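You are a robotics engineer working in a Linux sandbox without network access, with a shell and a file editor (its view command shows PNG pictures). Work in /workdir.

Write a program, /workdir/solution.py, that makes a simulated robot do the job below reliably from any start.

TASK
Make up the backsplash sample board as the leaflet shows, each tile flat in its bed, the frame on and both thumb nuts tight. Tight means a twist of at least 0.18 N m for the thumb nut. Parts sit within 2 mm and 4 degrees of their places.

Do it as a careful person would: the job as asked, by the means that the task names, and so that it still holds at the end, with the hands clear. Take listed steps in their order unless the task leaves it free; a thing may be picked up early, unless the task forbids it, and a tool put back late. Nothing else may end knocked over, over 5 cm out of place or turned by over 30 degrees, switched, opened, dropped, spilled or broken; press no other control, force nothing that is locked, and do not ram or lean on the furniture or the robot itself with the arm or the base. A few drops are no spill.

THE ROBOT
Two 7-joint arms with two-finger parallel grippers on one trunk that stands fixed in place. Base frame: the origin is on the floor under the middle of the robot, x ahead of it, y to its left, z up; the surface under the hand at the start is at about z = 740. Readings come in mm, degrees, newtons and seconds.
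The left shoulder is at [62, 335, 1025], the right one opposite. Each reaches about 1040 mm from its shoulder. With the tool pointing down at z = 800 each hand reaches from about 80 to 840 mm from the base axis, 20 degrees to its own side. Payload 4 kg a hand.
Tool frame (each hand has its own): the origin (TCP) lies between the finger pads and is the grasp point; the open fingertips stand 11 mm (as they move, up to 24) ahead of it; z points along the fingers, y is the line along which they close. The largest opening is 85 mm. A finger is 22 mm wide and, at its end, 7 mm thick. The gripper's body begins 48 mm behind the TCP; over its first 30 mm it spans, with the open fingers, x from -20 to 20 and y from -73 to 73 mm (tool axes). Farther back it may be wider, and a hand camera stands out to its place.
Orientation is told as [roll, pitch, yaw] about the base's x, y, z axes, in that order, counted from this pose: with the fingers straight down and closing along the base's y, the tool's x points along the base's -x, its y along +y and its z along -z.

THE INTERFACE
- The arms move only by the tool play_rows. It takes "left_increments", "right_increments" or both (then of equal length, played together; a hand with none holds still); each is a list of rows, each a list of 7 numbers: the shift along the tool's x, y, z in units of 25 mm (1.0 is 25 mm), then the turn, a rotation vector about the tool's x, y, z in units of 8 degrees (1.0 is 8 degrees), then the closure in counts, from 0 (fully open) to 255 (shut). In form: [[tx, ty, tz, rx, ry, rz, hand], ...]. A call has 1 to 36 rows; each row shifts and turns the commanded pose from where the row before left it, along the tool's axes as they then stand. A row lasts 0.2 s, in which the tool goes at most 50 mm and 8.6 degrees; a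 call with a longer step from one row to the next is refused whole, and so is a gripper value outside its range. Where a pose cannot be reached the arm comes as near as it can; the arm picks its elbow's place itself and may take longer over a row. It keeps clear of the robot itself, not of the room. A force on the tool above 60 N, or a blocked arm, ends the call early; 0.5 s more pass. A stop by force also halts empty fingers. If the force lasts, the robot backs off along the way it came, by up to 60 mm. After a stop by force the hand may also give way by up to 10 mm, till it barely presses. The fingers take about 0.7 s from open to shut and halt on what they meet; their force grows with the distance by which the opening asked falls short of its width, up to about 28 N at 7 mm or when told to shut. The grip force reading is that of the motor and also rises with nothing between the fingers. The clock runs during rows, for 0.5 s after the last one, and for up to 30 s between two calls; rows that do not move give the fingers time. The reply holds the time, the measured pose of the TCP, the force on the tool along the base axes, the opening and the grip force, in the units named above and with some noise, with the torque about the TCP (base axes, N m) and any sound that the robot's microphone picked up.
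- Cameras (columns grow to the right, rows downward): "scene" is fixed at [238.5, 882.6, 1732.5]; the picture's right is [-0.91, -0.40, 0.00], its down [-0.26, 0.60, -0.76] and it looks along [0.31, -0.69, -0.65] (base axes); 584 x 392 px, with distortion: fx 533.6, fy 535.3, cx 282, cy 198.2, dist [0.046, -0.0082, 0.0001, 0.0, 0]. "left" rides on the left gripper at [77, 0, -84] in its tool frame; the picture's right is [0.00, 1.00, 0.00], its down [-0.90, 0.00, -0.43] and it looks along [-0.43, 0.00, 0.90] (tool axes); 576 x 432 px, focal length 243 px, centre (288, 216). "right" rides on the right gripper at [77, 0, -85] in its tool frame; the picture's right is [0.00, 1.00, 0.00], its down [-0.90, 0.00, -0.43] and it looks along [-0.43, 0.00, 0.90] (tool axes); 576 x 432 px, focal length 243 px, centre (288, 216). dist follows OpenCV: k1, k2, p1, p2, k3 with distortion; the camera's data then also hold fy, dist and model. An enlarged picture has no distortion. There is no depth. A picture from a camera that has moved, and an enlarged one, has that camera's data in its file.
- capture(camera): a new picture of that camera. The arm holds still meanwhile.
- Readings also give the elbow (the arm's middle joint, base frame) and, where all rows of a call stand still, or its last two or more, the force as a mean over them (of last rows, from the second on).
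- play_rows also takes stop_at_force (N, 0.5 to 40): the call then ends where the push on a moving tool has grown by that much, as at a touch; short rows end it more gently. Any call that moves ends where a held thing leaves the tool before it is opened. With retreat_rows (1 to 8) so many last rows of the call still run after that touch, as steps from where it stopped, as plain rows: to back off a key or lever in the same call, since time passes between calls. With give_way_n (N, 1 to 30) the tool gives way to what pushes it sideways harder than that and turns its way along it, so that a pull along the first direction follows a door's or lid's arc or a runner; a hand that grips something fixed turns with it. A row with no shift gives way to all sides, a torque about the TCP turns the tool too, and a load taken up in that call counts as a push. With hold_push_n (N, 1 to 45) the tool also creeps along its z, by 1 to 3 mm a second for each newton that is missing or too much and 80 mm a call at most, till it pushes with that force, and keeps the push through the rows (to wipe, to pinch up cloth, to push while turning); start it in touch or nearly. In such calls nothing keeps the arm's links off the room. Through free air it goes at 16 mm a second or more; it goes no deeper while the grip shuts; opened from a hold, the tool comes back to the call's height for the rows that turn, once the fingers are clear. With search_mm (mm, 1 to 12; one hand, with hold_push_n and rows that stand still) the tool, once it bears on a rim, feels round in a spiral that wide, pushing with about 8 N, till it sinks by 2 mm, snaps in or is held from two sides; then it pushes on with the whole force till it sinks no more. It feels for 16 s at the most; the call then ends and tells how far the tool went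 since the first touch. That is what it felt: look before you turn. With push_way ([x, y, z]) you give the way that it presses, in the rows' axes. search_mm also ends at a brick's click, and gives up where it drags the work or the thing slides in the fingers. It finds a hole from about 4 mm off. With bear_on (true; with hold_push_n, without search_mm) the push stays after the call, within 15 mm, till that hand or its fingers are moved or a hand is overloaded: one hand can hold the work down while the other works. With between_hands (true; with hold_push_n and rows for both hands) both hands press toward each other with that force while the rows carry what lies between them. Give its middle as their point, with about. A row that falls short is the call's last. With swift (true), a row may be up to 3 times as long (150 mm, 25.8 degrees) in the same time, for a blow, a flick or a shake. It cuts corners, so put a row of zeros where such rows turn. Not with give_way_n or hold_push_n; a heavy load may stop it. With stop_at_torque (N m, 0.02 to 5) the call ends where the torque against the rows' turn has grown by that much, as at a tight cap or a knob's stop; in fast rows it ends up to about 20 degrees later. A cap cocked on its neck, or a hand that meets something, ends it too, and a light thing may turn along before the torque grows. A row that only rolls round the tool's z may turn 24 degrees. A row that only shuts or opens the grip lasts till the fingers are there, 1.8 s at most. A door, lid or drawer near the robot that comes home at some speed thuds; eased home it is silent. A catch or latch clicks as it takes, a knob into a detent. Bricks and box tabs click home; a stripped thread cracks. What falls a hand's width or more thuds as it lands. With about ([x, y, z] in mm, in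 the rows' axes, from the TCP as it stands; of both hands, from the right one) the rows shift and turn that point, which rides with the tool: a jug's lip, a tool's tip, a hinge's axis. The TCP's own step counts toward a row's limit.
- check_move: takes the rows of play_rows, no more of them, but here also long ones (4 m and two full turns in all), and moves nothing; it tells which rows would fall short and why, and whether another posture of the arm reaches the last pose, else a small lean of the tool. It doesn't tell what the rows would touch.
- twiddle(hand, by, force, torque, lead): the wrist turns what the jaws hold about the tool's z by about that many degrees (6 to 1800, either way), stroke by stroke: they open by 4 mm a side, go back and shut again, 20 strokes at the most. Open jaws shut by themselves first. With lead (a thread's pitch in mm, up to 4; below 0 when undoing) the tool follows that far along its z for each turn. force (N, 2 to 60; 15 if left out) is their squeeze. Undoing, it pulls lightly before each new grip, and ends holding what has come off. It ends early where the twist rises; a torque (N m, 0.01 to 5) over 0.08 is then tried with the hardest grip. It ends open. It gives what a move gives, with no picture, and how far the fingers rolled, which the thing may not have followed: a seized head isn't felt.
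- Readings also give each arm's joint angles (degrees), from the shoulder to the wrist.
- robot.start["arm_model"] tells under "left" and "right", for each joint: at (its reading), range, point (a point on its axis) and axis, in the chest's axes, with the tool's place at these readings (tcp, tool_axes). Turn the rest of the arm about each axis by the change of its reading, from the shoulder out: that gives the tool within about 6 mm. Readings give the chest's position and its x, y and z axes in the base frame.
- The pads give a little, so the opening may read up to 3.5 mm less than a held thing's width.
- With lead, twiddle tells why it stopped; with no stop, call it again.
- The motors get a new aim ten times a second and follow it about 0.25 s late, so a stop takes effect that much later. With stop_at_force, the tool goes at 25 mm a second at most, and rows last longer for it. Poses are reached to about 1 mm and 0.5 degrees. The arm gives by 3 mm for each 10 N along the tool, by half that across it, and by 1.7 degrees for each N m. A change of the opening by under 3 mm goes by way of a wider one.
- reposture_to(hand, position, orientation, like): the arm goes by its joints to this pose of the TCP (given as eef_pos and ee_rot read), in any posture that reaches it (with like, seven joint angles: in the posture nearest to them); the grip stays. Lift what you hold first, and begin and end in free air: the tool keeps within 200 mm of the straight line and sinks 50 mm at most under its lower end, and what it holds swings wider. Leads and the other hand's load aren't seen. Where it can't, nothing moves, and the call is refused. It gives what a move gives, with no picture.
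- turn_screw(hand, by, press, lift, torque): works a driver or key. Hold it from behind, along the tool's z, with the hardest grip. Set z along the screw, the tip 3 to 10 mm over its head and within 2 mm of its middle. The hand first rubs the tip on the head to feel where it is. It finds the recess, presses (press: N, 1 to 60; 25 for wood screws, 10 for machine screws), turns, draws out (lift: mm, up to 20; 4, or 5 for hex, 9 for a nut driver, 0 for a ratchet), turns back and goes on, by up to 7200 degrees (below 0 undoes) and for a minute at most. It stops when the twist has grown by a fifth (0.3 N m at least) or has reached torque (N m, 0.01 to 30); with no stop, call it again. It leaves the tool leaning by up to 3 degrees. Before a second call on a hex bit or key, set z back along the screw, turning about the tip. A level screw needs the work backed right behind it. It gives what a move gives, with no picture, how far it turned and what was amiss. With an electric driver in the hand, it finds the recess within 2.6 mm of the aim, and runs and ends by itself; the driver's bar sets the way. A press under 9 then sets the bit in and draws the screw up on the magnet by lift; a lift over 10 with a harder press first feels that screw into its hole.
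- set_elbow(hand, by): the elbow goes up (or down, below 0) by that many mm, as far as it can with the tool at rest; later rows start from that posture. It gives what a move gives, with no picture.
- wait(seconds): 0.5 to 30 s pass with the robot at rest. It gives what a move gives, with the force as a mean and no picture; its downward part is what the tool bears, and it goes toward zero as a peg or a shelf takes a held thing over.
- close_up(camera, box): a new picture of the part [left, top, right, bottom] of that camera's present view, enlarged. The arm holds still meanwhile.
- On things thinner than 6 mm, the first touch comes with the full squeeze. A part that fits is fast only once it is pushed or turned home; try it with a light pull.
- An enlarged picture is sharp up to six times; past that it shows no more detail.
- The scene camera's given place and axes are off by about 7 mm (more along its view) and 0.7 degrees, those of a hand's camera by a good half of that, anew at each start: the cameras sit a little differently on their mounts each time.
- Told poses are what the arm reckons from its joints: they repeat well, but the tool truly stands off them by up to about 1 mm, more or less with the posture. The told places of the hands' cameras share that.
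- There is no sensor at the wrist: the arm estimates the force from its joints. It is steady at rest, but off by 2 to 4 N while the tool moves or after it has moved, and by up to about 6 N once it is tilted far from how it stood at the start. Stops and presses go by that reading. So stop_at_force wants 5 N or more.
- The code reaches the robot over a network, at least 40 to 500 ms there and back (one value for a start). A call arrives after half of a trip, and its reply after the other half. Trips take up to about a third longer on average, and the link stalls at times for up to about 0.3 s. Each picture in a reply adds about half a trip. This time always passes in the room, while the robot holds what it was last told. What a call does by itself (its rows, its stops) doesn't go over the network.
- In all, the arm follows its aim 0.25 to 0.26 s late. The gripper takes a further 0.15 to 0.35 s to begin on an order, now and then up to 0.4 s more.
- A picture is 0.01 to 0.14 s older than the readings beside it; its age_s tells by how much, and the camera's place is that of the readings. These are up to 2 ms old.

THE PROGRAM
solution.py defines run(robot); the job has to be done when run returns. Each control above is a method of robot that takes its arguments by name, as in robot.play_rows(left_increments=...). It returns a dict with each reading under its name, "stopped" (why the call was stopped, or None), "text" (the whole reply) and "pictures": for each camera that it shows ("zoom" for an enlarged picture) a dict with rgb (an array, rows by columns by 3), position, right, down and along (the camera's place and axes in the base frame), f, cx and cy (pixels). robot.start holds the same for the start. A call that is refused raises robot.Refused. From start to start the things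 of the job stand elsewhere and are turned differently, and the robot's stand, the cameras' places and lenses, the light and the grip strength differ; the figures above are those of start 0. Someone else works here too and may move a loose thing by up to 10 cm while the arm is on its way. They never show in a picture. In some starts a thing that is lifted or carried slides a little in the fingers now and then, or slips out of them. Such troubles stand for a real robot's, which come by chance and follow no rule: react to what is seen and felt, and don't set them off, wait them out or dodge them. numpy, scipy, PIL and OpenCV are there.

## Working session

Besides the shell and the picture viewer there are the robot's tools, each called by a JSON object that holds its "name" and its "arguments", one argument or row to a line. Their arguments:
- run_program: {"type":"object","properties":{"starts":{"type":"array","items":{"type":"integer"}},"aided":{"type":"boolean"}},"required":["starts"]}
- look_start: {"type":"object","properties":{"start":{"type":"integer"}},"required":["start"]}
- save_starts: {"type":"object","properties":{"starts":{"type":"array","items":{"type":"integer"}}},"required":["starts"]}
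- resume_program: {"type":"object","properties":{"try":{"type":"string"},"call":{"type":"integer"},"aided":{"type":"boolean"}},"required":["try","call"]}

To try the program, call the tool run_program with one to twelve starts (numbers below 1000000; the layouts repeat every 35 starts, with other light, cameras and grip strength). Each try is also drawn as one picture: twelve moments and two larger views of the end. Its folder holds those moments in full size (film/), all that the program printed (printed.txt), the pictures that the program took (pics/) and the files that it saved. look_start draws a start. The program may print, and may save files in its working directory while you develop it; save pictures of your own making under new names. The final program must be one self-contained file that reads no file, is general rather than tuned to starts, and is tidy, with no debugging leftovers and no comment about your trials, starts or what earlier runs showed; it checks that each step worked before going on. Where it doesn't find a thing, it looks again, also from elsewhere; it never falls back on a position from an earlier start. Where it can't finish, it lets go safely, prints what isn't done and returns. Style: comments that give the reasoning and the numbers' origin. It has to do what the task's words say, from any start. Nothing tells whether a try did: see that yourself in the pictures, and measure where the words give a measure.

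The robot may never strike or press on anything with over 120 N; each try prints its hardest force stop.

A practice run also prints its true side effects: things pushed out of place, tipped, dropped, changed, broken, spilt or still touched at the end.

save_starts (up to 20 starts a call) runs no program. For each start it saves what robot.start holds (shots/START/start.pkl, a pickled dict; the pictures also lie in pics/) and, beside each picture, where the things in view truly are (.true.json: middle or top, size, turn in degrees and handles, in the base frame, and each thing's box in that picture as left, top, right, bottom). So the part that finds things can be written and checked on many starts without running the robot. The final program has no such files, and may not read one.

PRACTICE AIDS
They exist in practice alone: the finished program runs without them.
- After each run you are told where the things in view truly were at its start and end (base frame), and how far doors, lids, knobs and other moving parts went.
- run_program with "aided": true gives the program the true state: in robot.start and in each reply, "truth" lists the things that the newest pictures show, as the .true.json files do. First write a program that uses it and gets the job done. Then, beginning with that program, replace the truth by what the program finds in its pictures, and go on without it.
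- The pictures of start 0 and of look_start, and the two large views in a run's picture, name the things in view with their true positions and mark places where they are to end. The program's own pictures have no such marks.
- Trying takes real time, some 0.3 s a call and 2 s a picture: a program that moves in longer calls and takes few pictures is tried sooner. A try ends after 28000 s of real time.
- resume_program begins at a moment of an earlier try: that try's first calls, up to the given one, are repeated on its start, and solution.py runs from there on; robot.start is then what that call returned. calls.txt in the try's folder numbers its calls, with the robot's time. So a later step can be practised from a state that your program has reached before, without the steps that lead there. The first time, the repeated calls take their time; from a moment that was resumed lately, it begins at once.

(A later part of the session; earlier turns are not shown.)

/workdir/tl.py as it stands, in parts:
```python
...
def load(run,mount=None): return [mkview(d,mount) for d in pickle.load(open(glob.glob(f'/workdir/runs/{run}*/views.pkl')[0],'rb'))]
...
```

View /workdir/pics/s.png

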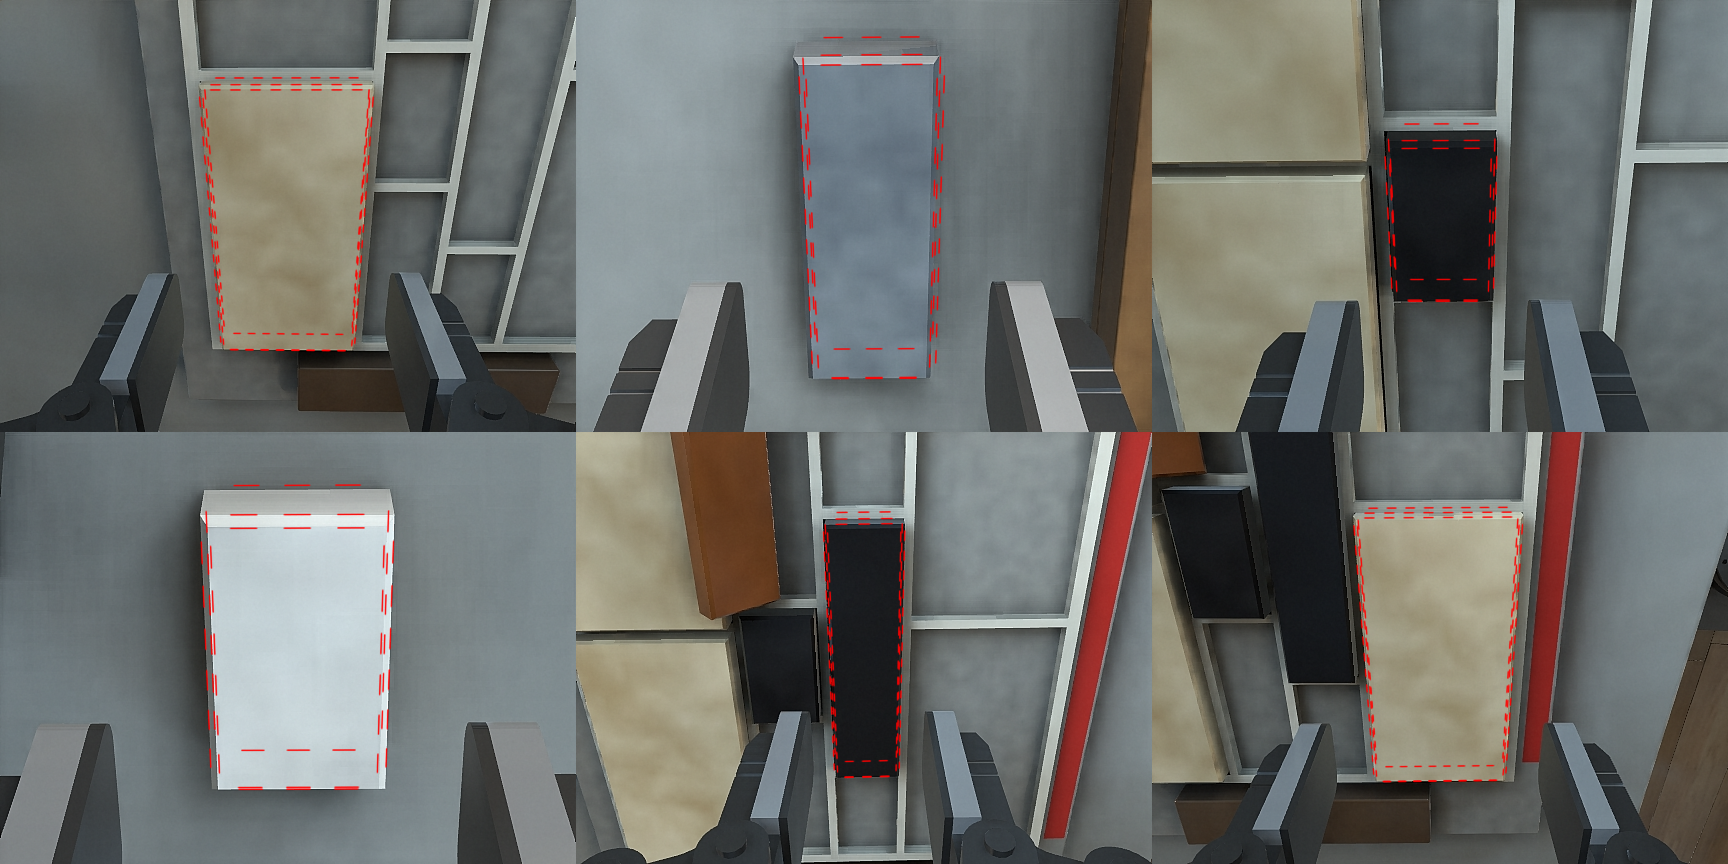

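```bash
cd /workdir; ls; wc -l src/*.py; cat src/a_core.py
```

```text
ba0.py
ba1.py
exp1.py
lib0.py
mont.py
pics
q0.pkl
runs
sheet.py
shots
solution.py
src
start0
t1.py
t2.py
tab.py
tl.py
  254 src/a_core.py
  122 src/b_model.py
  151 src/c_edges.py
   14 src/dev.py
  541 total
import itertools

import cv2
import numpy as np
from scipy.optimize import least_squares
from scipy.spatial.transform import Rotation

UP = np.array([0.0, 0.0, 1.0])
TOOL_DOWN = np.diag([-1.0, 1.0, -1.0])


class Trouble(Exception):
    """A step did not work out; the caller may look again and retry."""


def unit(v):
    v = np.asarray(v, float)
    return v / max(np.linalg.norm(v), 1e-9)


def spin(vector):
    """Rotation matrix of a rotation vector in degrees."""
    return Rotation.from_rotvec(np.radians(np.asarray(vector, float))).as_matrix()


def rot_z(degrees):
    return spin([0, 0, degrees])


def heading(degrees):
    return np.array([np.cos(np.radians(degrees)), np.sin(np.radians(degrees)), 0.0])


def azimuth(v):
    return float(np.degrees(np.arctan2(v[1], v[0])))


def wrap(degrees, period=360.0):
    return (degrees + period / 2) % period - period / 2


def at_height(p, z):
    return np.array([p[0], p[1], z], float)


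def gap_xy(a, b):
    return float(np.hypot(a[0] - b[0], a[1] - b[1]))


class Pose:
    """A rigid placement: origin p and axes R (columns)."""

    def __init__(self, p, R=None):
        self.p = np.array(p, float)
        self.R = np.eye(3) if R is None else np.array(R, float)

    def __matmul__(self, other):
        return Pose(self.p + self.R @ other.p, self.R @ other.R)

    def __call__(self, points):
        return np.asarray(points, float) @ self.R.T + self.p

    def inverse(self):
        return Pose(-self.R.T @ self.p, self.R.T)

    def shifted(self, by):
        return Pose(self.p + by, self.R)

    def raised(self, by):
        return self.shifted(UP * by)

    def nudged(self, q):
        """Shifted by q[:3] (mm) and turned by q[3:] (degrees) in its own axes."""
        return self @ Pose(q[:3], spin(q[3:6]))

    def offset_to(self, other):
        """The inverse of nudged."""
        d = self.inverse() @ other
        return np.r_[d.p, np.degrees(Rotation.from_matrix(d.R).as_rotvec())]

    @property
    def yaw(self):
        return azimuth(self.R[:, 0])

    @property
    def tilt(self):
        return float(np.degrees(np.arccos(min(1.0, abs(self.R[2, 2])))))


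def flat(p, yaw):
    return Pose(p, rot_z(yaw))


def tool_axes(yaw, lean=(0, 0, 0)):
    """Fingers down, turned by yaw, then leant by a level rotation vector."""
    return spin(lean) @ rot_z(yaw) @ TOOL_DOWN


def yaw_and_lean(R):
    """The inverse of tool_axes."""
    axis = np.cross(UP, -R[:, 2])
    lean = unit(axis) * np.degrees(np.arctan2(np.linalg.norm(axis), -R[2, 2]))
    return azimuth((spin(-lean) @ R @ TOOL_DOWN)[:, 0]), lean


CAMERA_PITCH = np.radians(25.5)
MOUNT = Pose([77, 0, -85], np.array([[0, 1, 0],
                                     [-np.cos(CAMERA_PITCH), 0, -np.sin(CAMERA_PITCH)],
                                     [-np.sin(CAMERA_PITCH), 0, np.cos(CAMERA_PITCH)]]).T)
PICTURE = (576, 432)


def camera_pose(picture):
    u, _, vt = np.linalg.svd(np.array([picture[k] for k in ("right", "down", "along")], float).T)
    return Pose(picture["position"], u @ vt)


class View:
    """One picture with the pose of the camera and of the tool that carries it."""

    def __init__(self, picture, tool, mount, opening):
        self.rgb = np.asarray(picture["rgb"])
        self.f = float(picture["f"])
        self.centre = np.array([picture["cx"], picture["cy"]], float) - 0.5
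        self.tool = tool
        self.camera = tool @ mount
        self.opening = opening

    def project(self, points, camera=None):
        q = (camera or self.camera).inverse()(points)
        return self.centre + self.f * q[..., :2] / np.maximum(q[..., 2:], 1.0)

    def inside(self, uv, margin=2):
        h, w = self.rgb.shape[:2]
        return ((uv[..., 0] > margin) & (uv[..., 0] < w - 1 - margin)
                & (uv[..., 1] > margin) & (uv[..., 1] < h - 1 - margin))

    def on_plane(self, uv, z):
        uv = np.asarray(uv, float)
        rays = np.concatenate([(uv - self.centre) / self.f, np.ones(uv.shape[:-1] + (1,))], -1) @ self.camera.R.T
        return self.camera.p + rays * (z - self.camera.p[2]) / np.minimum(rays[..., 2:], -1e-3)


class Hand:
    def __init__(self, robot, name):
        self.robot, self.name = robot, name
        self.side = 1 if name == "left" else -1
        self.reading = robot.start
        self.model = robot.start["arm_model"][name]
        self.chest = Pose(robot.start["chest position"], np.array(robot.start["chest axes"], float).T)
        joints = np.array(self.model["point"], float)
        self.shoulder = self.chest(joints[1])
        self.wrist_length = float(np.linalg.norm(joints[5] - self.model["tcp"]))
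        self.aim = self.pose
        self.closure = 0
        self.mount = MOUNT
        picture = robot.start["pictures"][name]
        self.f = float(picture["f"])
        self.bias = self.pose.p - (camera_pose(picture) @ MOUNT.inverse()).p

    @property
    def pose(self):
        turn = Rotation.from_euler("xyz", self.reading[self.name + "_ee_rot"], degrees=True)
        return Pose(self.reading[self.name + "_eef_pos"], turn.as_matrix() @ TOOL_DOWN)

    @property
    def opening(self):
        return float(self.reading[self.name + "_opening"])

    @property
    def force(self):
        return np.array(self.reading[self.name + "_contact_force"], float)

    @property
    def joints(self):
        return np.array(self.reading[self.name + "_joint angles"], float)

    def stretch(self, pose):
        return float(np.linalg.norm(pose.p - self.wrist_length * pose.R[:, 2] - self.shoulder))

    def unwrapped(self, pose):
        yaw, lean = yaw_and_lean(pose.R)
        return 145 + wrap(yaw - 145), lean

    def waypoints(self, start, goal, step, turn=8.0, ease=True):
        (yaw0, lean0), (yaw1, lean1) = self.unwrapped(start), self.unwrapped(goal)
        rows = max(np.linalg.norm(goal.p - start.p) / step, np.linalg.norm(UP * (yaw1 - yaw0)) / turn + np.linalg.norm(lean1 - lean0) / turn)
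        pace = np.ones(max(1, int(np.ceil(rows))))
        if ease and rows > 1:
            pace = np.r_[0.35, 0.7, pace[1:], 0.7, 0.35]
        return [Pose(start.p + s * (goal.p - start.p), tool_axes(yaw0 + s * (yaw1 - yaw0), lean0 + s * (lean1 - lean0)))
                for s in np.cumsum(pace) / pace.sum()]

    def rows(self, poses, start=None):
        rows, previous = [], start or self.aim
        for pose in poses:
            q = previous.offset_to(pose)
            rows.append([float(v) for v in np.r_[q[:3] / 25, q[3:] / 8]] + [int(self.closure)])
            previous = pose
        return rows

    def play(self, poses, **options):
        for first in range(0, len(poses), 36):
            part, start = poses[first:first + 36], self.aim
            self.reading = self.robot.play_rows(**{self.name + "_increments": self.rows(part)}, **options)
            self.aim = part[-1]
            if self.reading["stopped"]:
                self.aim = self.nearest_on([start] + part)
                return self.reading["stopped"]
        return None

    def nearest_on(self, poses):
        now = self.pose
        fine = [a.nudged(a.offset_to(b) * s) for a, b in zip(poses, poses[1:]) for s in np.linspace(0, 1, 11)]
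        best = min(fine, key=lambda pose: np.linalg.norm(pose.offset_to(now)))
        return best if np.linalg.norm(best.offset_to(now)) < 3 else now

    def go(self, *goals, step=45.0, turn=8.0, **options):
        poses, start = [], self.aim
        for goal in goals:
            poses += self.waypoints(start, goal, step, turn)
            start = goal
        stopped = self.play(poses, **options)
        if np.linalg.norm(self.aim.offset_to(self.pose)) > 4:
            self.aim = self.pose
        return stopped

    def touch(self, way, force=6.0, step=1.0):
        return self.play(self.waypoints(self.aim, self.aim.shifted(way), step, ease=False), stop_at_force=force)

    def grip(self, closure, rows=1):
        self.closure = int(np.clip(round(closure), 0, 255))
        self.play([self.aim] * rows)

    def rest(self, seconds=0.5):
        self.reading = self.robot.wait(seconds=seconds)

    def look(self, points=None, margin=12, most=6.0):
        """A picture, enlarged as far as it can be with these points in it."""
        box = None
        if points is not None:
            q = (self.pose @ self.mount).inverse()(np.atleast_2d(points))
            size = np.array(PICTURE, float)
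            uv = size / 2 + self.f * q[:, :2] / np.maximum(q[:, 2:], 1.0)
            low, high = np.clip(uv.min(0) - margin, 0, size), np.clip(uv.max(0) + margin, 0, size)
            half = size / 2 * max(1 / most, ((high - low) / size).max())
            if half[0] < 0.9 * size[0] / 2:
                middle = np.clip((low + high) / 2, half, size - half)
                box = [int(round(v)) for v in np.r_[middle - half, middle + half]]
        if box:
            picture = self.robot.close_up(camera=self.name, box=box)["pictures"]["zoom"]
        else:
            picture = self.robot.capture(camera=self.name)["pictures"][self.name]
        return View(picture, (camera_pose(picture) @ MOUNT.inverse()).shifted(self.bias), self.mount, self.opening)
```

```bash
cd /workdir; cat src/b_model.py src/c_edges.py src/dev.py
```

```text
THICK = 10.0
FLOOR, RIB, BEARER, STUD = 14.0, 18.0, 24.5, 44.0
STUD_X = 121.0
SIZES = {"travertine": (100, 50), "slate": (64, 23), "short black": (40, 23), "long amber": (92, 23),
         "marble": (40, 23), "long black": (92, 23), "medium amber": (64, 23)}
STEPS = [[("travertine", -52, 54), ("travertine", 52, 54)],
         [("slate", -70, 13.5), ("short black", -14, 13.5), ("long amber", 56, 13.5)],
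         [("marble", -82, -13.5), ("long black", -12, -13.5), ("medium amber", 70, -13.5)],
         [("travertine", -52, -54), ("travertine", 52, -54)]]
BEDS = [bed for step in STEPS for bed in step]
PLAY = 0.5


def tip_reach(opening):
    return float(np.interp(opening, [0, 11, 21, 28, 38, 52, 58, 72, 85], [24.3, 24.6, 24.3, 23.9, 22.8, 20.9, 19.6, 16.1, 11.2]))


def counts(opening):
    return (85.8 - opening) / 0.339


class Block:
    """A box, given by the pose of its middle and its full size."""

    def __init__(self, pose, size):
        self.pose, self.half = pose, np.array(size, float) / 2

    def hides(self, eye, points):
        """Which points lie behind the box as seen from eye (slab test)."""
        back = self.pose.inverse()
        start = back(eye)
        rays = back(points) - start
        rays = np.where(np.abs(rays) < 1e-9, 1e-9, rays)
        a, b = (-self.half - start) / rays, (self.half - start) / rays
        enter, leave = np.minimum(a, b).max(-1), np.maximum(a, b).min(-1)
        return (enter < leave) & (enter < 0.995) & (leave > 0)


def span(pose, x, y, z):
    ends = np.array([x, y, z], float)
    return Block(pose @ Pose(ends.mean(1)), np.abs(ends[:, 1] - ends[:, 0]))


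def gripper_blocks(tool, opening, held=False):
    """Boxes round the palm and the finger links; a held thing shows right up to the pads."""
    half, tip = opening / 2, tip_reach(opening)
    inner = half - (0.3 if held else 1.0)
    blocks = [span(tool, (-40, 40), (-42, 42), (-140, -46))]
    for s in (1, -1):
        blocks += [span(tool, (-12.5, 12.5), (s * inner, s * (half + 9)), (tip - 42, tip + 1)),
                   span(tool, (-16, 16), (s * (half + 4), s * (half + 22)), (tip - 60, tip - 12)),
                   span(tool, (-21, 21), (s * 0.85 * half, s * (half + 38)), (-75, tip - 44)),
                   span(tool, (-21, 21), (s * 0.5 * half, s * 76), (-75, -42))]
    return blocks


class Shape:
    """Short straight pieces of a thing's edges, in the thing's own axes.

    A rim is given by its section: the corners (outward, height) of the wall from the top face down.
    """

    def __init__(self, bright=False):
        self.bright = bright
        self.pieces = []

    def piece(self, middle, half, out, section):
        corners = [middle + out * r + UP * z for r, z in section]
        faces = [UP] + [unit(out * (a[1] - b[1]) + UP * (b[0] - a[0])) for a, b in zip(section, section[1:])] + [-UP]
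        for i, corner in enumerate(corners):
            self.pieces.append([corner, half, out, faces[i], faces[i + 1], corners[min(i + 1, len(corners) - 1)]])

    def rectangle(self, x, y, length, width, section, hole=False, piece=10.0, trim=2.0):
        for nx, ny in ((1, 0), (-1, 0), (0, 1), (0, -1)):
            middle, along = np.array([x + nx * length / 2, y + ny * width / 2, 0]), np.array([abs(ny), abs(nx), 0])
            run = (width if nx else length) - 2 * trim
            n = max(2, int(round(run / piece)))
            for i in range(n):
                self.piece(middle + along * run * ((i + 0.5) / n - 0.5), along * run / n / 2,
                           np.array([nx, ny, 0]) * (-1 if hole else 1), section)
        return self

    def circle(self, x, y, diameter, section, hole=False, n=16):
        for angle in np.arange(n) * 360.0 / n:
            out = heading(angle)
            self.piece(out * diameter / 2 + [x, y, 0], heading(angle + 90) * diameter / n, -out if hole else out, section)
        return self

    def done(self):
        self.points, self.halves, self.outs, self.upper, self.lower, self.nexts = np.array(self.pieces, float).transpose(1, 0, 2)
        return self


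def grid_shape():
    section = [(0, RIB), (0, FLOOR)]
    shape = Shape(bright=True).rectangle(0, 0, 213, 167, section)
    for kind, x, y in BEDS:
        length, width = SIZES[kind]
        shape.rectangle(x, y, length + 2 * PLAY, width + 2 * PLAY, section, hole=True, trim=3)
    return shape.done()


BEVEL = 1.2
GRID = grid_shape()
TILE_SHAPES = {kind: Shape().rectangle(0, 0, *size, [(-BEVEL, THICK), (0, THICK - BEVEL), (0, 0)], piece=6).done()
               for kind, size in SIZES.items()}


def tile_block(kind, pose, margin=0.0):
    length, width = SIZES[kind]
    return Block(pose @ Pose(UP * THICK / 2), np.array([length, width, THICK]) + 2 * margin)


def bed_pose(board, bed):
    return board @ Pose([bed[1], bed[2], FLOOR])


def bearer_blocks(board):
    return [span(board, (s * 107.5, s * 134.5), (-50.5, 50.5), (FLOOR, BEARER)) for s in (1, -1)] + \
           [span(board, (s * 117, s * 125), (-4, 4), (BEARER, STUD)) for s in (1, -1)]


def toned(view):
    """The picture with its darks lifted, so that an edge counts alike in sun and shade."""
    if not hasattr(view, "tones"):
        view.tones = cv2.GaussianBlur(128 * np.log1p(view.rgb.astype(np.float32) / 40), (0, 0), 0.7)
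    return view.tones


class Profiles:
    """How strongly the picture changes across each visible piece of a shape, near where it is expected."""

    def __init__(self, view, pose, shape, reach, blocks=(), held=False):
        points, halves, outs = pose(shape.points), shape.halves @ pose.R.T, shape.outs @ pose.R.T
        eye = view.camera.p
        upper, lower = (((eye - points) * (face @ pose.R.T)).sum(1) > 0 for face in (shape.upper, shape.lower))
        uv = view.project(points)
        along = (view.project(points + halves) - view.project(points - halves)) / 2
        normal = along[:, ::-1] * [1, -1] / np.maximum(np.linalg.norm(along, axis=1, keepdims=True), 1e-6)
        normal *= np.sign(((view.project(points + outs) - uv) * normal).sum(1))[:, None]
        # A crease that lies within 2.5 pixels of the next edge cannot be told from it.
        crease = upper & lower
        seen = upper & ~(crease & (((view.project(pose(shape.nexts)) - uv) * normal).sum(1) < 2.5))
        seen &= view.inside(uv - along, 4) & view.inside(uv + along, 4)
        for block in list(blocks) + gripper_blocks(view.tool, view.opening, held):
            seen &= ~(block.hides(eye, points - halves) | block.hides(eye, points + halves))
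        self.view, self.index = view, np.flatnonzero(seen)
        if not seen.any():
            return
        self.local, self.uv, self.normal, self.crease = shape.points[seen], uv[seen], normal[seen], crease[seen]
        self.scale = view.f / view.camera.inverse()(points[seen])[:, 2]
        self.step = 0.5 if reach * self.scale.max() < 30 else 1.0
        half = int(np.ceil((reach * self.scale.max() + 3) / self.step))
        self.offsets = np.arange(-half, half + 1) * self.step
        lines = self.uv[:, None] + along[seen][:, None] * np.linspace(-1, 1, 9)[None, :, None]
        grid = (lines[:, :, None] + self.normal[:, None, None] * self.offsets[None, None, :, None]).astype(np.float32)
        colours = cv2.remap(toned(view), grid.reshape(-1, len(self.offsets), 2), None, cv2.INTER_LINEAR,
                            borderMode=cv2.BORDER_REPLICATE).reshape(len(self.uv), 9, -1, 3).mean(1)
        slope = np.gradient(colours, self.step, axis=1)
        grey = slope.mean(2)
        self.change = np.maximum(-grey, 0) if shape.bright else np.sqrt(grey ** 2 + 2 * ((slope - grey[..., None]) ** 2).sum(2))

    def shift(self, pose, camera=None):
        """How many pixels each piece lies outside where it was expected, for another pose."""
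        return ((self.view.project(pose(self.local), camera) - self.uv) * self.normal).sum(1)

    def rates(self, pose):
        return np.array([self.shift(pose.nudged(q * 0.1)) - self.shift(pose) for q in np.eye(6)]).T * 10

    def peaks(self, reach):
        """The strongest edge within reach of each piece: its offset in pixels and its weight."""
        near = np.abs(self.offsets) <= np.maximum(reach * self.scale, 1.3)[:, None]
        k = np.clip(np.where(near, self.change, -1).argmax(1), 1, len(self.offsets) - 2)
        a, b, c = (self.change[np.arange(len(k)), k + i] for i in (-1, 0, 1))
        found = (b >= a) & (b >= c) & (b > 1.5)
        offset = self.offsets[k] + self.step * np.clip(0.5 * (a - c) / np.minimum(a - 2 * b + c, -1e-6), -1, 1)
        return offset, found * np.minimum(1, b / 8) ** 0.5 * np.where(self.crease, 0.7, 1.0)


def profiles(views, pose, shape, reach, blocks=(), held=False):
    return [p for p in (Profiles(view, pose, shape, reach, blocks, held) for view in views) if len(p.index)]


def search(views, pose, shape, spread, blocks=(), held=False):
    """The pose within +-spread (mm, degrees) at which the edges fit best: a swarm of trials, coarse to fine."""
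    spread = np.maximum(np.array(spread, float), 1e-3)
    radius = np.linalg.norm(shape.points[:, :2], axis=1).max()
    reach = np.linalg.norm(spread[:3]) + np.radians(np.linalg.norm(spread[3:] * [0.4, 0.6, 1])) * radius
    seen = profiles(views, pose, shape, reach, blocks, held)
    if not seen:
        return pose
    rates = [p.rates(pose) for p in seen]
    moves = np.concatenate([r / p.scale[:, None] for r, p in zip(rates, seen)])
    random = np.random.default_rng(0)
    trials = random.uniform(-spread, spread, (8000, 6))
    blur = max(reach / 12, 0.3)
    while True:
        score = np.zeros(len(trials), np.float32)
        for p, rate in zip(seen, rates):
            width = blur * np.median(p.scale) / p.step
            strength = np.sqrt(p.change).astype(np.float32) * np.where(p.crease, 0.55, 1.0).astype(np.float32)[:, None]
            strength = cv2.GaussianBlur(cv2.dilate(strength, np.ones((1, 2 * int(width / 2) + 1))), (0, 1), max(0.5, 0.7 * width))
            columns = np.clip(np.rint(trials @ rate.T / p.step).astype(int) + len(p.offsets) // 2, 0, len(p.offsets) - 1)
            score += strength[np.arange(len(strength)), columns].sum(1)
        score *= 1 - 0.01 * ((trials / spread) ** 2).sum(1)
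        best = trials[np.argsort(-score)[:60]]
        if blur < 0.16:
            return pose.nudged(best[0])
        cloud = np.linalg.cholesky(np.linalg.inv(moves.T @ moves / len(moves) / (0.6 * blur) ** 2 + np.diag((spread / 3) ** -2.0)))
        trials = np.clip(np.r_[best, np.repeat(best, 40, 0) + random.normal(size=(2400, 6)) @ cloud.T], -spread, spread)
        blur *= 0.6


class Fit:
    """A measured pose; support is the share of the visible outline that agrees with it, sides that of its worst side."""

    def __init__(self, pose, support=0.0, count=0, sigma=None, sides=0.0):
        self.pose, self.support, self.count, self.sides = pose, support, count, sides
        self.sigma = np.full(6, np.inf) if sigma is None else sigma


def refine(views, pose, shape, freedom, blocks=(), held=False, expected=None):
    """Least-squares pose from the edges; freedom gives the spread allowed about the expected pose."""
    freedom = np.maximum(np.array(freedom, float), 1e-3)
    expected = expected or pose
    for reach in (0.6, 0.45, 0.4):
        seen = profiles(views, pose, shape, reach, blocks, held)
        if not seen:
            return Fit(pose)
        offset, weight = (np.concatenate(column) for column in zip(*[p.peaks(reach) for p in seen]))
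        scale = np.concatenate([p.scale for p in seen])
        noise = np.hypot(0.3, 0.05 * scale)
        rates = np.concatenate([p.rates(pose) for p in seen])
        q, pull = np.zeros(6), pose.offset_to(expected)
        for width in (4, 3, 2, 2):
            trust = (weight / noise) ** 2 / (1 + ((offset - rates @ q) / noise / width) ** 2) ** 2
            normal = rates.T @ (rates * trust[:, None]) + np.diag(freedom ** -2.0)
            q = np.linalg.solve(normal, rates.T @ (trust * offset) + pull / freedom ** 2)
        pose = pose.nudged(q)
    good = (weight > 0.3) & (np.abs(offset - rates @ q) < np.maximum(0.9, 0.25 * scale))
    outline = ~np.concatenate([p.crease for p in seen])
    outs = np.concatenate([shape.outs[p.index] for p in seen])
    sides = [(outs @ heading(a) > 0.7) for a in (0, 90, 180, 270)]
    shares = [min(1.0, good[side].sum() / (side & outline).sum()) for side in sides if (side & outline).sum() > 1]
    return Fit(pose, float(good[outline].mean()) if outline.any() else 0.0, int(good.sum()),
               np.sqrt(np.diag(np.linalg.inv(normal))), min(shares, default=0.0))


def locate(views, pose, shape, spread, blocks=(), held=False):
    spread = np.array(spread, float)
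    found = search(views, pose, shape, spread, blocks, held)
    if np.abs(pose.offset_to(found)).max() > 2.5:
        found = search(views, found, shape, np.minimum(spread, 2.0), blocks, held)
    return refine(views, found, shape, spread * 0.7, blocks, held, expected=pose)


def calibrate(views, board, blocks, height):
    """The camera's true place on the hand, and the board's, from views of the grid at several turns."""
    marks = []
    for view in views:
        pose = locate([view], board, GRID, (12, 12, 7, 0.8, 0.8, 2.5), blocks).pose
        marks += [(p, *p.peaks(0.5)) for p in profiles([view], pose, GRID, 0.5, blocks)]
    board = flat(at_height(board.p, height), board.yaw)

    def misses(q):
        pose, fixed = board.nudged(np.r_[q[:2], 0, 0, 0, q[2]]), MOUNT.nudged(q[3:])
        return np.concatenate([((p.shift(pose, p.view.tool @ fixed) - offset) * weight / p.scale)[weight > 0]
                               for p, offset, weight in marks] + [q[3:] / [4, 4, 4, 0.4, 0.4, 0.4] * 0.7])

    q = least_squares(misses, np.zeros(9), loss="soft_l1", f_scale=0.3).x
    return MOUNT.nudged(q[3:]), board.nudged(np.r_[q[:2], 0, 0, 0, q[2]]), float(np.median(np.abs(misses(q))))


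import pickle
VIEWS = []
def keep(view, tag, **k):
    VIEWS.append(dict(tag=tag, rgb=view.rgb, f=view.f, centre=view.centre, tool=(view.tool.p, view.tool.R), camera=(view.camera.p, view.camera.R), opening=view.opening, **k))
    return view
def dump():
    pickle.dump(VIEWS, open('views.pkl', 'wb'))
def st(h, tag=''):
    r = h.reading; n = h.name
    print(tag, r[n+'_eef_pos'], r[n+'_ee_rot'], 'F', r[n+'_contact_force'], 'o', r[n+'_opening'], r[n+'_gripper_force'], 'err', np.round(h.aim.offset_to(h.pose), 1).tolist(), (r['stopped'] or '')[:60], 't', r['time'])
def truth(robot, cams=('scene', 'left', 'right')):
    return robot.capture(camera='scene')['truth']
```

```bash
cd /workdir; cat exp1.py tl.py t2.py sheet.py tab.py; nproc; free -g
```

```text
KINDS=['travertine','travertine','slate','short black','long amber','marble','long black','medium amber','travertine','travertine']
def tpose(t): return flat([t['centre'][0],t['centre'][1],t['foot_top_z'][0]],t['yaw'])
def P(p): return f'{np.round(p.p,2).tolist()} yaw {p.yaw:.2f} tilt {p.tilt:.2f}'
def safe_yaw(y): return 140+wrap(y-140,180)
def corners(kind,pose):
    l,w=SIZES[kind]; return pose([[a*l/2,b*w/2,z] for a in(1,-1) for b in(1,-1) for z in (0,10)])
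def calib(h,B):
    V=[]
    for yaw,off in [(60,[0,0,0]),(150,[0,0,0]),(220,[-40,-40,0])]:
        h.go(Pose(B.p+off+UP*170+heading(yaw)*30,tool_axes(yaw))); V.append(keep(h.look(),'cal'))
    h.mount,B,e=calibrate(V,B,bearer_blocks(B),740); print('cal',np.round(MOUNT.offset_to(h.mount),2),P(B),e)
    return B
def run(robot):
    L,R=Hand(robot,'left'),Hand(robot,'right')
    T=robot.start['truth']; B=tpose(T[0]); tiles=[tpose(t) for t in T[1:11]]
    L.go(Pose([400,450,1000],tool_axes(90)))
    h=R; h.go(Pose(at_height(h.aim.p,950),tool_axes(90)))
    B=calib(h,B); placed=[]
    for i in range(9):
        bed=BEDS[i];kind=bed[0];l,w=SIZES[kind];t=tiles[i]; depth=5.5 if i<2 else 3.5
        t=flat(t.p,safe_yaw(t.yaw)+180)
        h.closure=int(counts(w+12))
        h.go(h.aim.raised(840-h.aim.p[2]),Pose(at_height(t.p,840),t.R@rot_z(180)@TOOL_DOWN),Pose(at_height(t.p,800),t.R@rot_z(180)@TOOL_DOWN))
        v=keep(h.look(corners(kind,t)),'tile',kind=kind)
        f=locate([v],t,TILE_SHAPES[kind],5,4,(5,5,1,.3,.3,4)); print('##',kind,np.round(t.offset_to(f.pose),2),round(f.support,2),f.count)
        t=flat(at_height(f.pose.p,740),f.pose.yaw); Rt=t.R@rot_z(180)@TOOL_DOWN
        tip=tip_reach(h.opening)
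        h.go(Pose(t.p+UP*(tip+4),Rt),step=15,stop_at_force=8); h.touch(-UP*8); z0=h.pose.p[2]-tip
        h.go(Pose(at_height(t.p,z0+10-depth+tip_reach(w)),Rt)); st(h,' pre %.2f'%z0)
        h.grip(255); st(h,' grip')
        g=h.pose.inverse()@flat(at_height(t.p,z0),t.yaw)
        h.go(h.aim.raised(35),step=12); 
        v=keep(h.look(corners(kind,h.pose@g)),'held',kind=kind)
        f=locate([v],v.tool@g,TILE_SHAPES[kind],3,3,(5,5,3,3,5,4)); print(' held',np.round((v.tool@g).offset_to(f.pose),2),round(f.support,2),f.count,np.round(f.sigma,2),h.opening)
        g=v.tool.inverse()@f.pose
        def target(B):
            b=bed_pose(B,bed); return flat(b.p,safe_yaw(b.yaw)+180)
        tg=target(B)@g.inverse()
        h.go(h.aim.raised(tg.p[2]+45-h.aim.p[2]),tg.raised(45),tg.raised(28),step=25,turn=6)
        v=keep(h.look(np.r_[corners(kind,h.pose@g),corners(kind,target(B))],margin=40),'hover',kind=kind)
        f=refine([v],v.tool@g,TILE_SHAPES[kind],(5,5,3,3,5,4)); print(' hover',np.round((v.tool@g).offset_to(f.pose),2),round(f.support,2),f.count,np.round(f.sigma,2))
        g=v.tool.inverse()@f.pose
        bl=bearer_blocks(B)+[tile_block(k,p,.5) for k,p in placed]
        fb=locate([v],B,GRID,2,1,(3,3,1,.15,.15,1),bl+[tile_block(kind,f.pose,1)]); print(' board',np.round(B.offset_to(fb.pose),2),round(fb.support,2),fb.count,np.round(fb.sigma,2))
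        B=flat(fb.pose.p,fb.pose.yaw); tb=target(B); tg=tb@g.inverse()
        h.go(tg.raised(6),step=8)
        for k in range(4):
            e=tb.raised(6).offset_to(h.pose@g); print('  e',np.round(e,2))
            if max(abs(e[0]),abs(e[1])+abs(e[5])*l/115)<.25: break
            new=(h.aim@g).nudged(-e*[1,1,0,0,0,1])@g.inverse()
            h.go(new.nudged(np.array([1,1,-3,0,0,1.5])),new,step=3)
        h.touch(-UP*8,step=1); print(' down',np.round(tb.offset_to(h.pose@g),2),h.force)
        h.grip(counts(w+5)); h.go(h.aim.raised(40),step=12)
        v=keep(h.look(corners(kind,tb),margin=40),'after',kind=kind)
        f=locate([v],tb,TILE_SHAPES[kind],2,2,(5,5,3,5,5,4)); print(' after',np.round(tb.offset_to(f.pose),2),round(f.support,2),f.count,np.round(f.sigma,2))
        placed.append((kind,tb))
    dump()
    h.go(h.aim.raised(150))
    for t in truth(robot)[1:11]: print(t['foot_top_z'],t['tilt'],end=' ')
# dev loader
import glob,pickle,json,sys,time
for f in sorted(glob.glob('/workdir/src/[a-z]_*.py')): exec(compile(open(f).read(),f,'exec'))
def mkview(d,mount=None):
    tool=Pose(*d['tool']); m=mount or (tool.inverse()@Pose(*d['camera']))
    v=View(dict(rgb=d['rgb'],f=d['f'],cx=d['centre'][0]+.5,cy=d['centre'][1]+.5),tool,m,d['opening']); v.tag=d['tag']; v.d=d
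    return v
def load(run,mount=None): return [mkview(d,mount) for d in pickle.load(open(glob.glob(f'/workdir/runs/{run}*/views.pkl')[0],'rb'))]
def canvas(v,k=2): return cv2.resize(v.rgb[:,:,::-1],None,fx=k,fy=k,interpolation=cv2.INTER_CUBIC)
def dl(im,v,a,b,col,k=2):
    u=(v.project(np.array([a,b]))+.5)*k-.5
    if abs(u).max()<1e4: cv2.line(im,tuple(int(x*16) for x in u[0]),tuple(int(x*16) for x in u[1]),col,1,cv2.LINE_AA,4)
def dshape(im,v,pose,sh,col=(0,0,255),k=2):
    for p,h in zip(sh.points,sh.halves): dl(im,v,pose(p-h*.5),pose(p+h*.5),col,k)
def dblock(im,v,b,col=(0,255,0),k=2):
    for s in itertools.product((1,-1),repeat=3):
        for i in range(3):
            if s[i]>0:
                t=np.array(s);t[i]=-1;dl(im,v,b.pose(b.half*s),b.pose(b.half*t),col,k)
def tile_ims(ims,cols,out):
    ims=list(ims)
    while len(ims)%cols: ims.append(ims[0]*0)
    cv2.imwrite(out,np.vstack([np.hstack(ims[i:i+cols]) for i in range(0,len(ims),cols)]))
def P(p): return f'{np.round(p.p,2).tolist()} yaw {p.yaw:.2f} tilt {p.tilt:.2f}'
from tl import *
import tl
V=load('009');B=flat([641,-102,740],-87)
m,B,e=calibrate(V[:3],B,bearer_blocks(B),740);print(np.round(MOUNT.offset_to(m),2),P(B),e)
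V=load('009',m)
def S(f,ref): return f'{np.round(ref.offset_to(f.pose),2)} s{f.support:.2f} w{f.sides:.2f} n{f.count} {np.round(f.sigma[[0,1,2,5]],2)}'
ims=[];placed=[];t0=time.time()
for i in range(9):
    bed=BEDS[i];kind=bed[0];sh=TILE_SHAPES[kind];l,w=SIZES[kind]
    v=V[3+4*i];t=flat(at_height(v.tool.p,740),v.tool.yaw)
    f=locate([v],t,sh,(6,6,2,.3,.3,4));print(kind,'\n tile ',S(f,t))
    if i in(2,5,):
        im=canvas(v,1);dshape(im,v,f.pose,sh,k=1);ims.append(im)
    if i in (2,5): continue
    g=Pose([0,0,tip_reach(w)+10-(5.5 if i<2 else 3.5)],np.diag([1,-1,-1.]))
    for j in(1,2):
        v=V[3+4*i+j];f=locate([v],v.tool@g,sh,(4,1.5,2.5,.7,4,1.5),held=True);print(' held ',S(f,v.tool@g))
    bl=bearer_blocks(B)+[tile_block(k,p,.5) for k,p in placed]
    fb=locate([v],B,GRID,(2,2,1.5,.2,.2,.7),bl+[tile_block(kind,f.pose,1)]);print(' board',S(fb,B))
    v=V[6+4*i];tb=bed_pose(B,bed);placed.append((kind,tb))
    fb=locate([v],B,GRID,(2,2,1.5,.2,.2,.7),bl+[tile_block(kind,tb,1)]);tb=bed_pose(fb.pose,bed)
    f=locate([v],tb,sh,(2,2,3,8,4,2),bl+[span(B,(-107,107),(-84,84),(0,RIB))]);print(' after',S(f,tb))
    if i in(0,3,6,8):
        im=canvas(v,1);dshape(im,v,f.pose,sh,k=1);ims.append(im)
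print(time.time()-t0)
tile_ims(ims,3,'pics/s.png')
def resid(v,pose,sh,bl=(),held=False):
    p=Profiles(v,pose,sh,.6,bl,held);o,w=p.peaks(.6);o=o/p.scale;out={}
    for k in np.flatnonzero(w>.3):
        i=p.index[k];key=(round(sh.points[i,2],1),'c' if p.crease[k] else 's')+(() if sh is GRID else (tuple(int(a) for a in sh.outs[i,:2]),))
        out.setdefault(key,[]).append(o[k])
    print('   ',{str(k).replace('np.float64','').replace(' ',''):(len(x),round(float(np.median(x)),2)) for k,x in sorted(out.items())})
for v in V[:3]:
    f=locate([v],B,GRID,(3,3,3,.8,.8,1),bearer_blocks(B));print(S(f,B));resid(v,f.pose,GRID,bearer_blocks(B))
for i in (0,2,4,6,7):
    v=V[3+4*i];kind=BEDS[i][0];t=flat(at_height(v.tool.p,740),v.tool.yaw)
    f=locate([v],t,TILE_SHAPES[kind],(6,6,2,.3,.3,4));print(kind,S(f,t));resid(v,f.pose,TILE_SHAPES[kind])
import sys,cv2,numpy as np
# sheet.py out cols rot files...
out,cols,rot=sys.argv[1],int(sys.argv[2]),int(sys.argv[3])
ims=[]
for f in sys.argv[4:]:
    im=cv2.resize(cv2.imread(f),(576,432))
    if rot: im=im[::-1,::-1].copy()
    cv2.putText(im,f.split('/')[-1][:-4],(3,14),0,0.5,(0,255,255),1)
    ims.append(im)
while len(ims)%cols: ims.append(ims[0]*0)
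cv2.imwrite(out,np.vstack([np.hstack(ims[i:i+cols]) for i in range(0,len(ims),cols)]))
import json,pickle,glob,numpy as np
for s in range(35):
    th={}
    for c in ['scene','left','right']:
        for t in json.load(open(f'shots/{s}/pics/000_{c}.true.json'))['things']:
            th[(t['name'],tuple(t['centre']))]=t
    d=pickle.load(open(f'shots/{s}/start.pkl','rb'))
    print('==',s,d['left_eef_pos'],d['left_ee_rot'],d['right_eef_pos'],d['right_ee_rot'],d['chest position'],d['chest axes'][0],d['pictures']['scene']['position'],d['pictures']['left']['f'],d['pictures']['left']['rgb'].shape)
    print('   ','; '.join(f"{k[0]} {t['centre'][0]:.0f},{t['centre'][1]:.0f},{t['centre'][2]:.0f} y{t['yaw']:.0f}"+(f" {t['size']}" if 'board' in k[0] or 'frame' in k[0] else '') for k,t in sorted(th.items())))
2
               total        used        free      shared  buff/cache   available
Mem:               3           0           3           0           0           3
Swap:              0           0           0
```

View /workdir/start0/pics/000_scene.png

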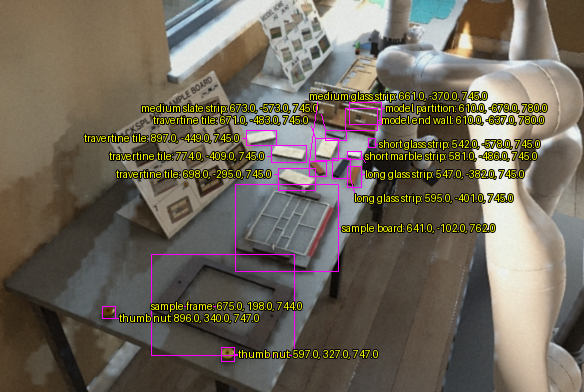

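```bash
cd /workdir; ls runs; ls shots/0 shots/0/pics; python3 -c "
import json
print(json.dumps(json.load(open('shots/0/pics/000_scene.true.json')))[:3500])
"
```

```text
002_start1
004_start6
005_start6
006_start0
007_start0
008_start0
009_start0
shots/0:
pics
start.pkl

shots/0/pics:
000_left.json
000_left.png
000_left.true.json
000_right.json
000_right.png
000_right.true.json
000_scene.json
000_scene.png
000_scene.true.json
{"time_s": 0.0, "things": [{"name": "sample board", "centre": [641.0, -102.0, 762.0], "size": [280.0, 194.0, 44.0], "yaw": -87.0, "tilt": 0, "foot_top_z": [740.0, 784.0], "box": [235, 184, 338, 271]}, {"name": "travertine tile", "centre": [698.0, -295.0, 745.0], "size": [100.0, 50.0, 10.0], "yaw": 173.0, "tilt": 0, "foot_top_z": [740.0, 750.0], "box": [278, 168, 315, 190]}, {"name": "travertine tile", "centre": [671.0, -483.0, 745.0], "size": [100.0, 50.0, 10.0], "yaw": -85.0, "tilt": 0, "foot_top_z": [740.0, 750.0], "box": [315, 138, 338, 160]}, {"name": "medium slate strip", "centre": [673.0, -573.0, 745.0], "size": [64.0, 23.0, 10.0], "yaw": 178.0, "tilt": 0, "foot_top_z": [740.0, 750.0], "box": [325, 130, 346, 140]}, {"name": "short glass strip", "centre": [542.0, -578.0, 745.0], "size": [40.0, 23.0, 10.0], "yaw": -98.0, "tilt": 0, "foot_top_z": [740.0, 750.0], "box": [368, 138, 375, 147]}, {"name": "long glass strip", "centre": [547.0, -382.0, 745.0], "size": [92.0, 23.0, 10.0], "yaw": -85.0, "tilt": 0, "foot_top_z": [740.0, 750.0], "box": [347, 166, 361, 187]}, {"name": "short marble strip", "centre": [581.0, -486.0, 745.0], "size": [40.0, 23.0, 10.0], "yaw": 8.0, "tilt": 0, "foot_top_z": [740.0, 750.0], "box": [347, 151, 361, 159]}, {"name": "long glass strip", "centre": [595.0, -401.0, 745.0], "size": [92.0, 23.0, 10.0], "yaw": -92.0, "tilt":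 0, "foot_top_z": [740.0, 750.0], "box": [332, 158, 350, 178]}, {"name": "medium glass strip", "centre": [661.0, -370.0, 745.0], "size": [64.0, 23.0, 10.0], "yaw": -39.0, "tilt": 0, "foot_top_z": [740.0, 750.0], "box": [309, 161, 326, 176]}, {"name": "travertine tile", "centre": [774.0, -409.0, 745.0], "size": [100.0, 50.0, 10.0], "yaw": -172.0, "tilt": 0, "foot_top_z": [740.0, 750.0], "box": [271, 145, 306, 162]}, {"name": "travertine tile", "centre": [897.0, -449.0, 745.0], "size": [100.0, 50.0, 10.0], "yaw": -133.0, "tilt": 0, "foot_top_z": [740.0, 750.0], "box": [246, 130, 276, 145]}, {"name": "sample frame", "centre": [675.0, 198.0, 744.0], "size": [276.0, 190.0, 9.0], "yaw": 0.0, "tilt": 0, "foot_top_z": [740.0, 749.0], "box": [151, 254, 294, 355]}, {"name": "thumb nut", "centre": [597.0, 327.0, 747.0], "size": [26.0, 25.0, 14.0], "yaw": -180.0, "tilt": 0, "foot_top_z": [740.0, 754.0], "box": [221, 347, 234, 361]}, {"name": "thumb nut", "centre": [896.0, 340.0, 747.0], "size": [26.0, 25.0, 14.0], "yaw": -144.0, "tilt": 0, "foot_top_z": [740.0, 754.0], "box": [102, 306, 115, 318]}, {"name": "model end wall", "centre": [610.0, -637.0, 780.0], "size": [107.0, 6.0, 66.0], "yaw": 0.0, "tilt": 0, "foot_top_z": [746.0, 813.0], "box": [345, 108, 377, 130]}, {"name": "model partition", "centre": [610.0, -679.0, 780.0], "size": [107.0, 6.0, 66.0], "yaw": 0.0, "tilt": 0, "foot_top_z": [746.0, 813.0], "box": [349, 102, 381, 124]}]}
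```

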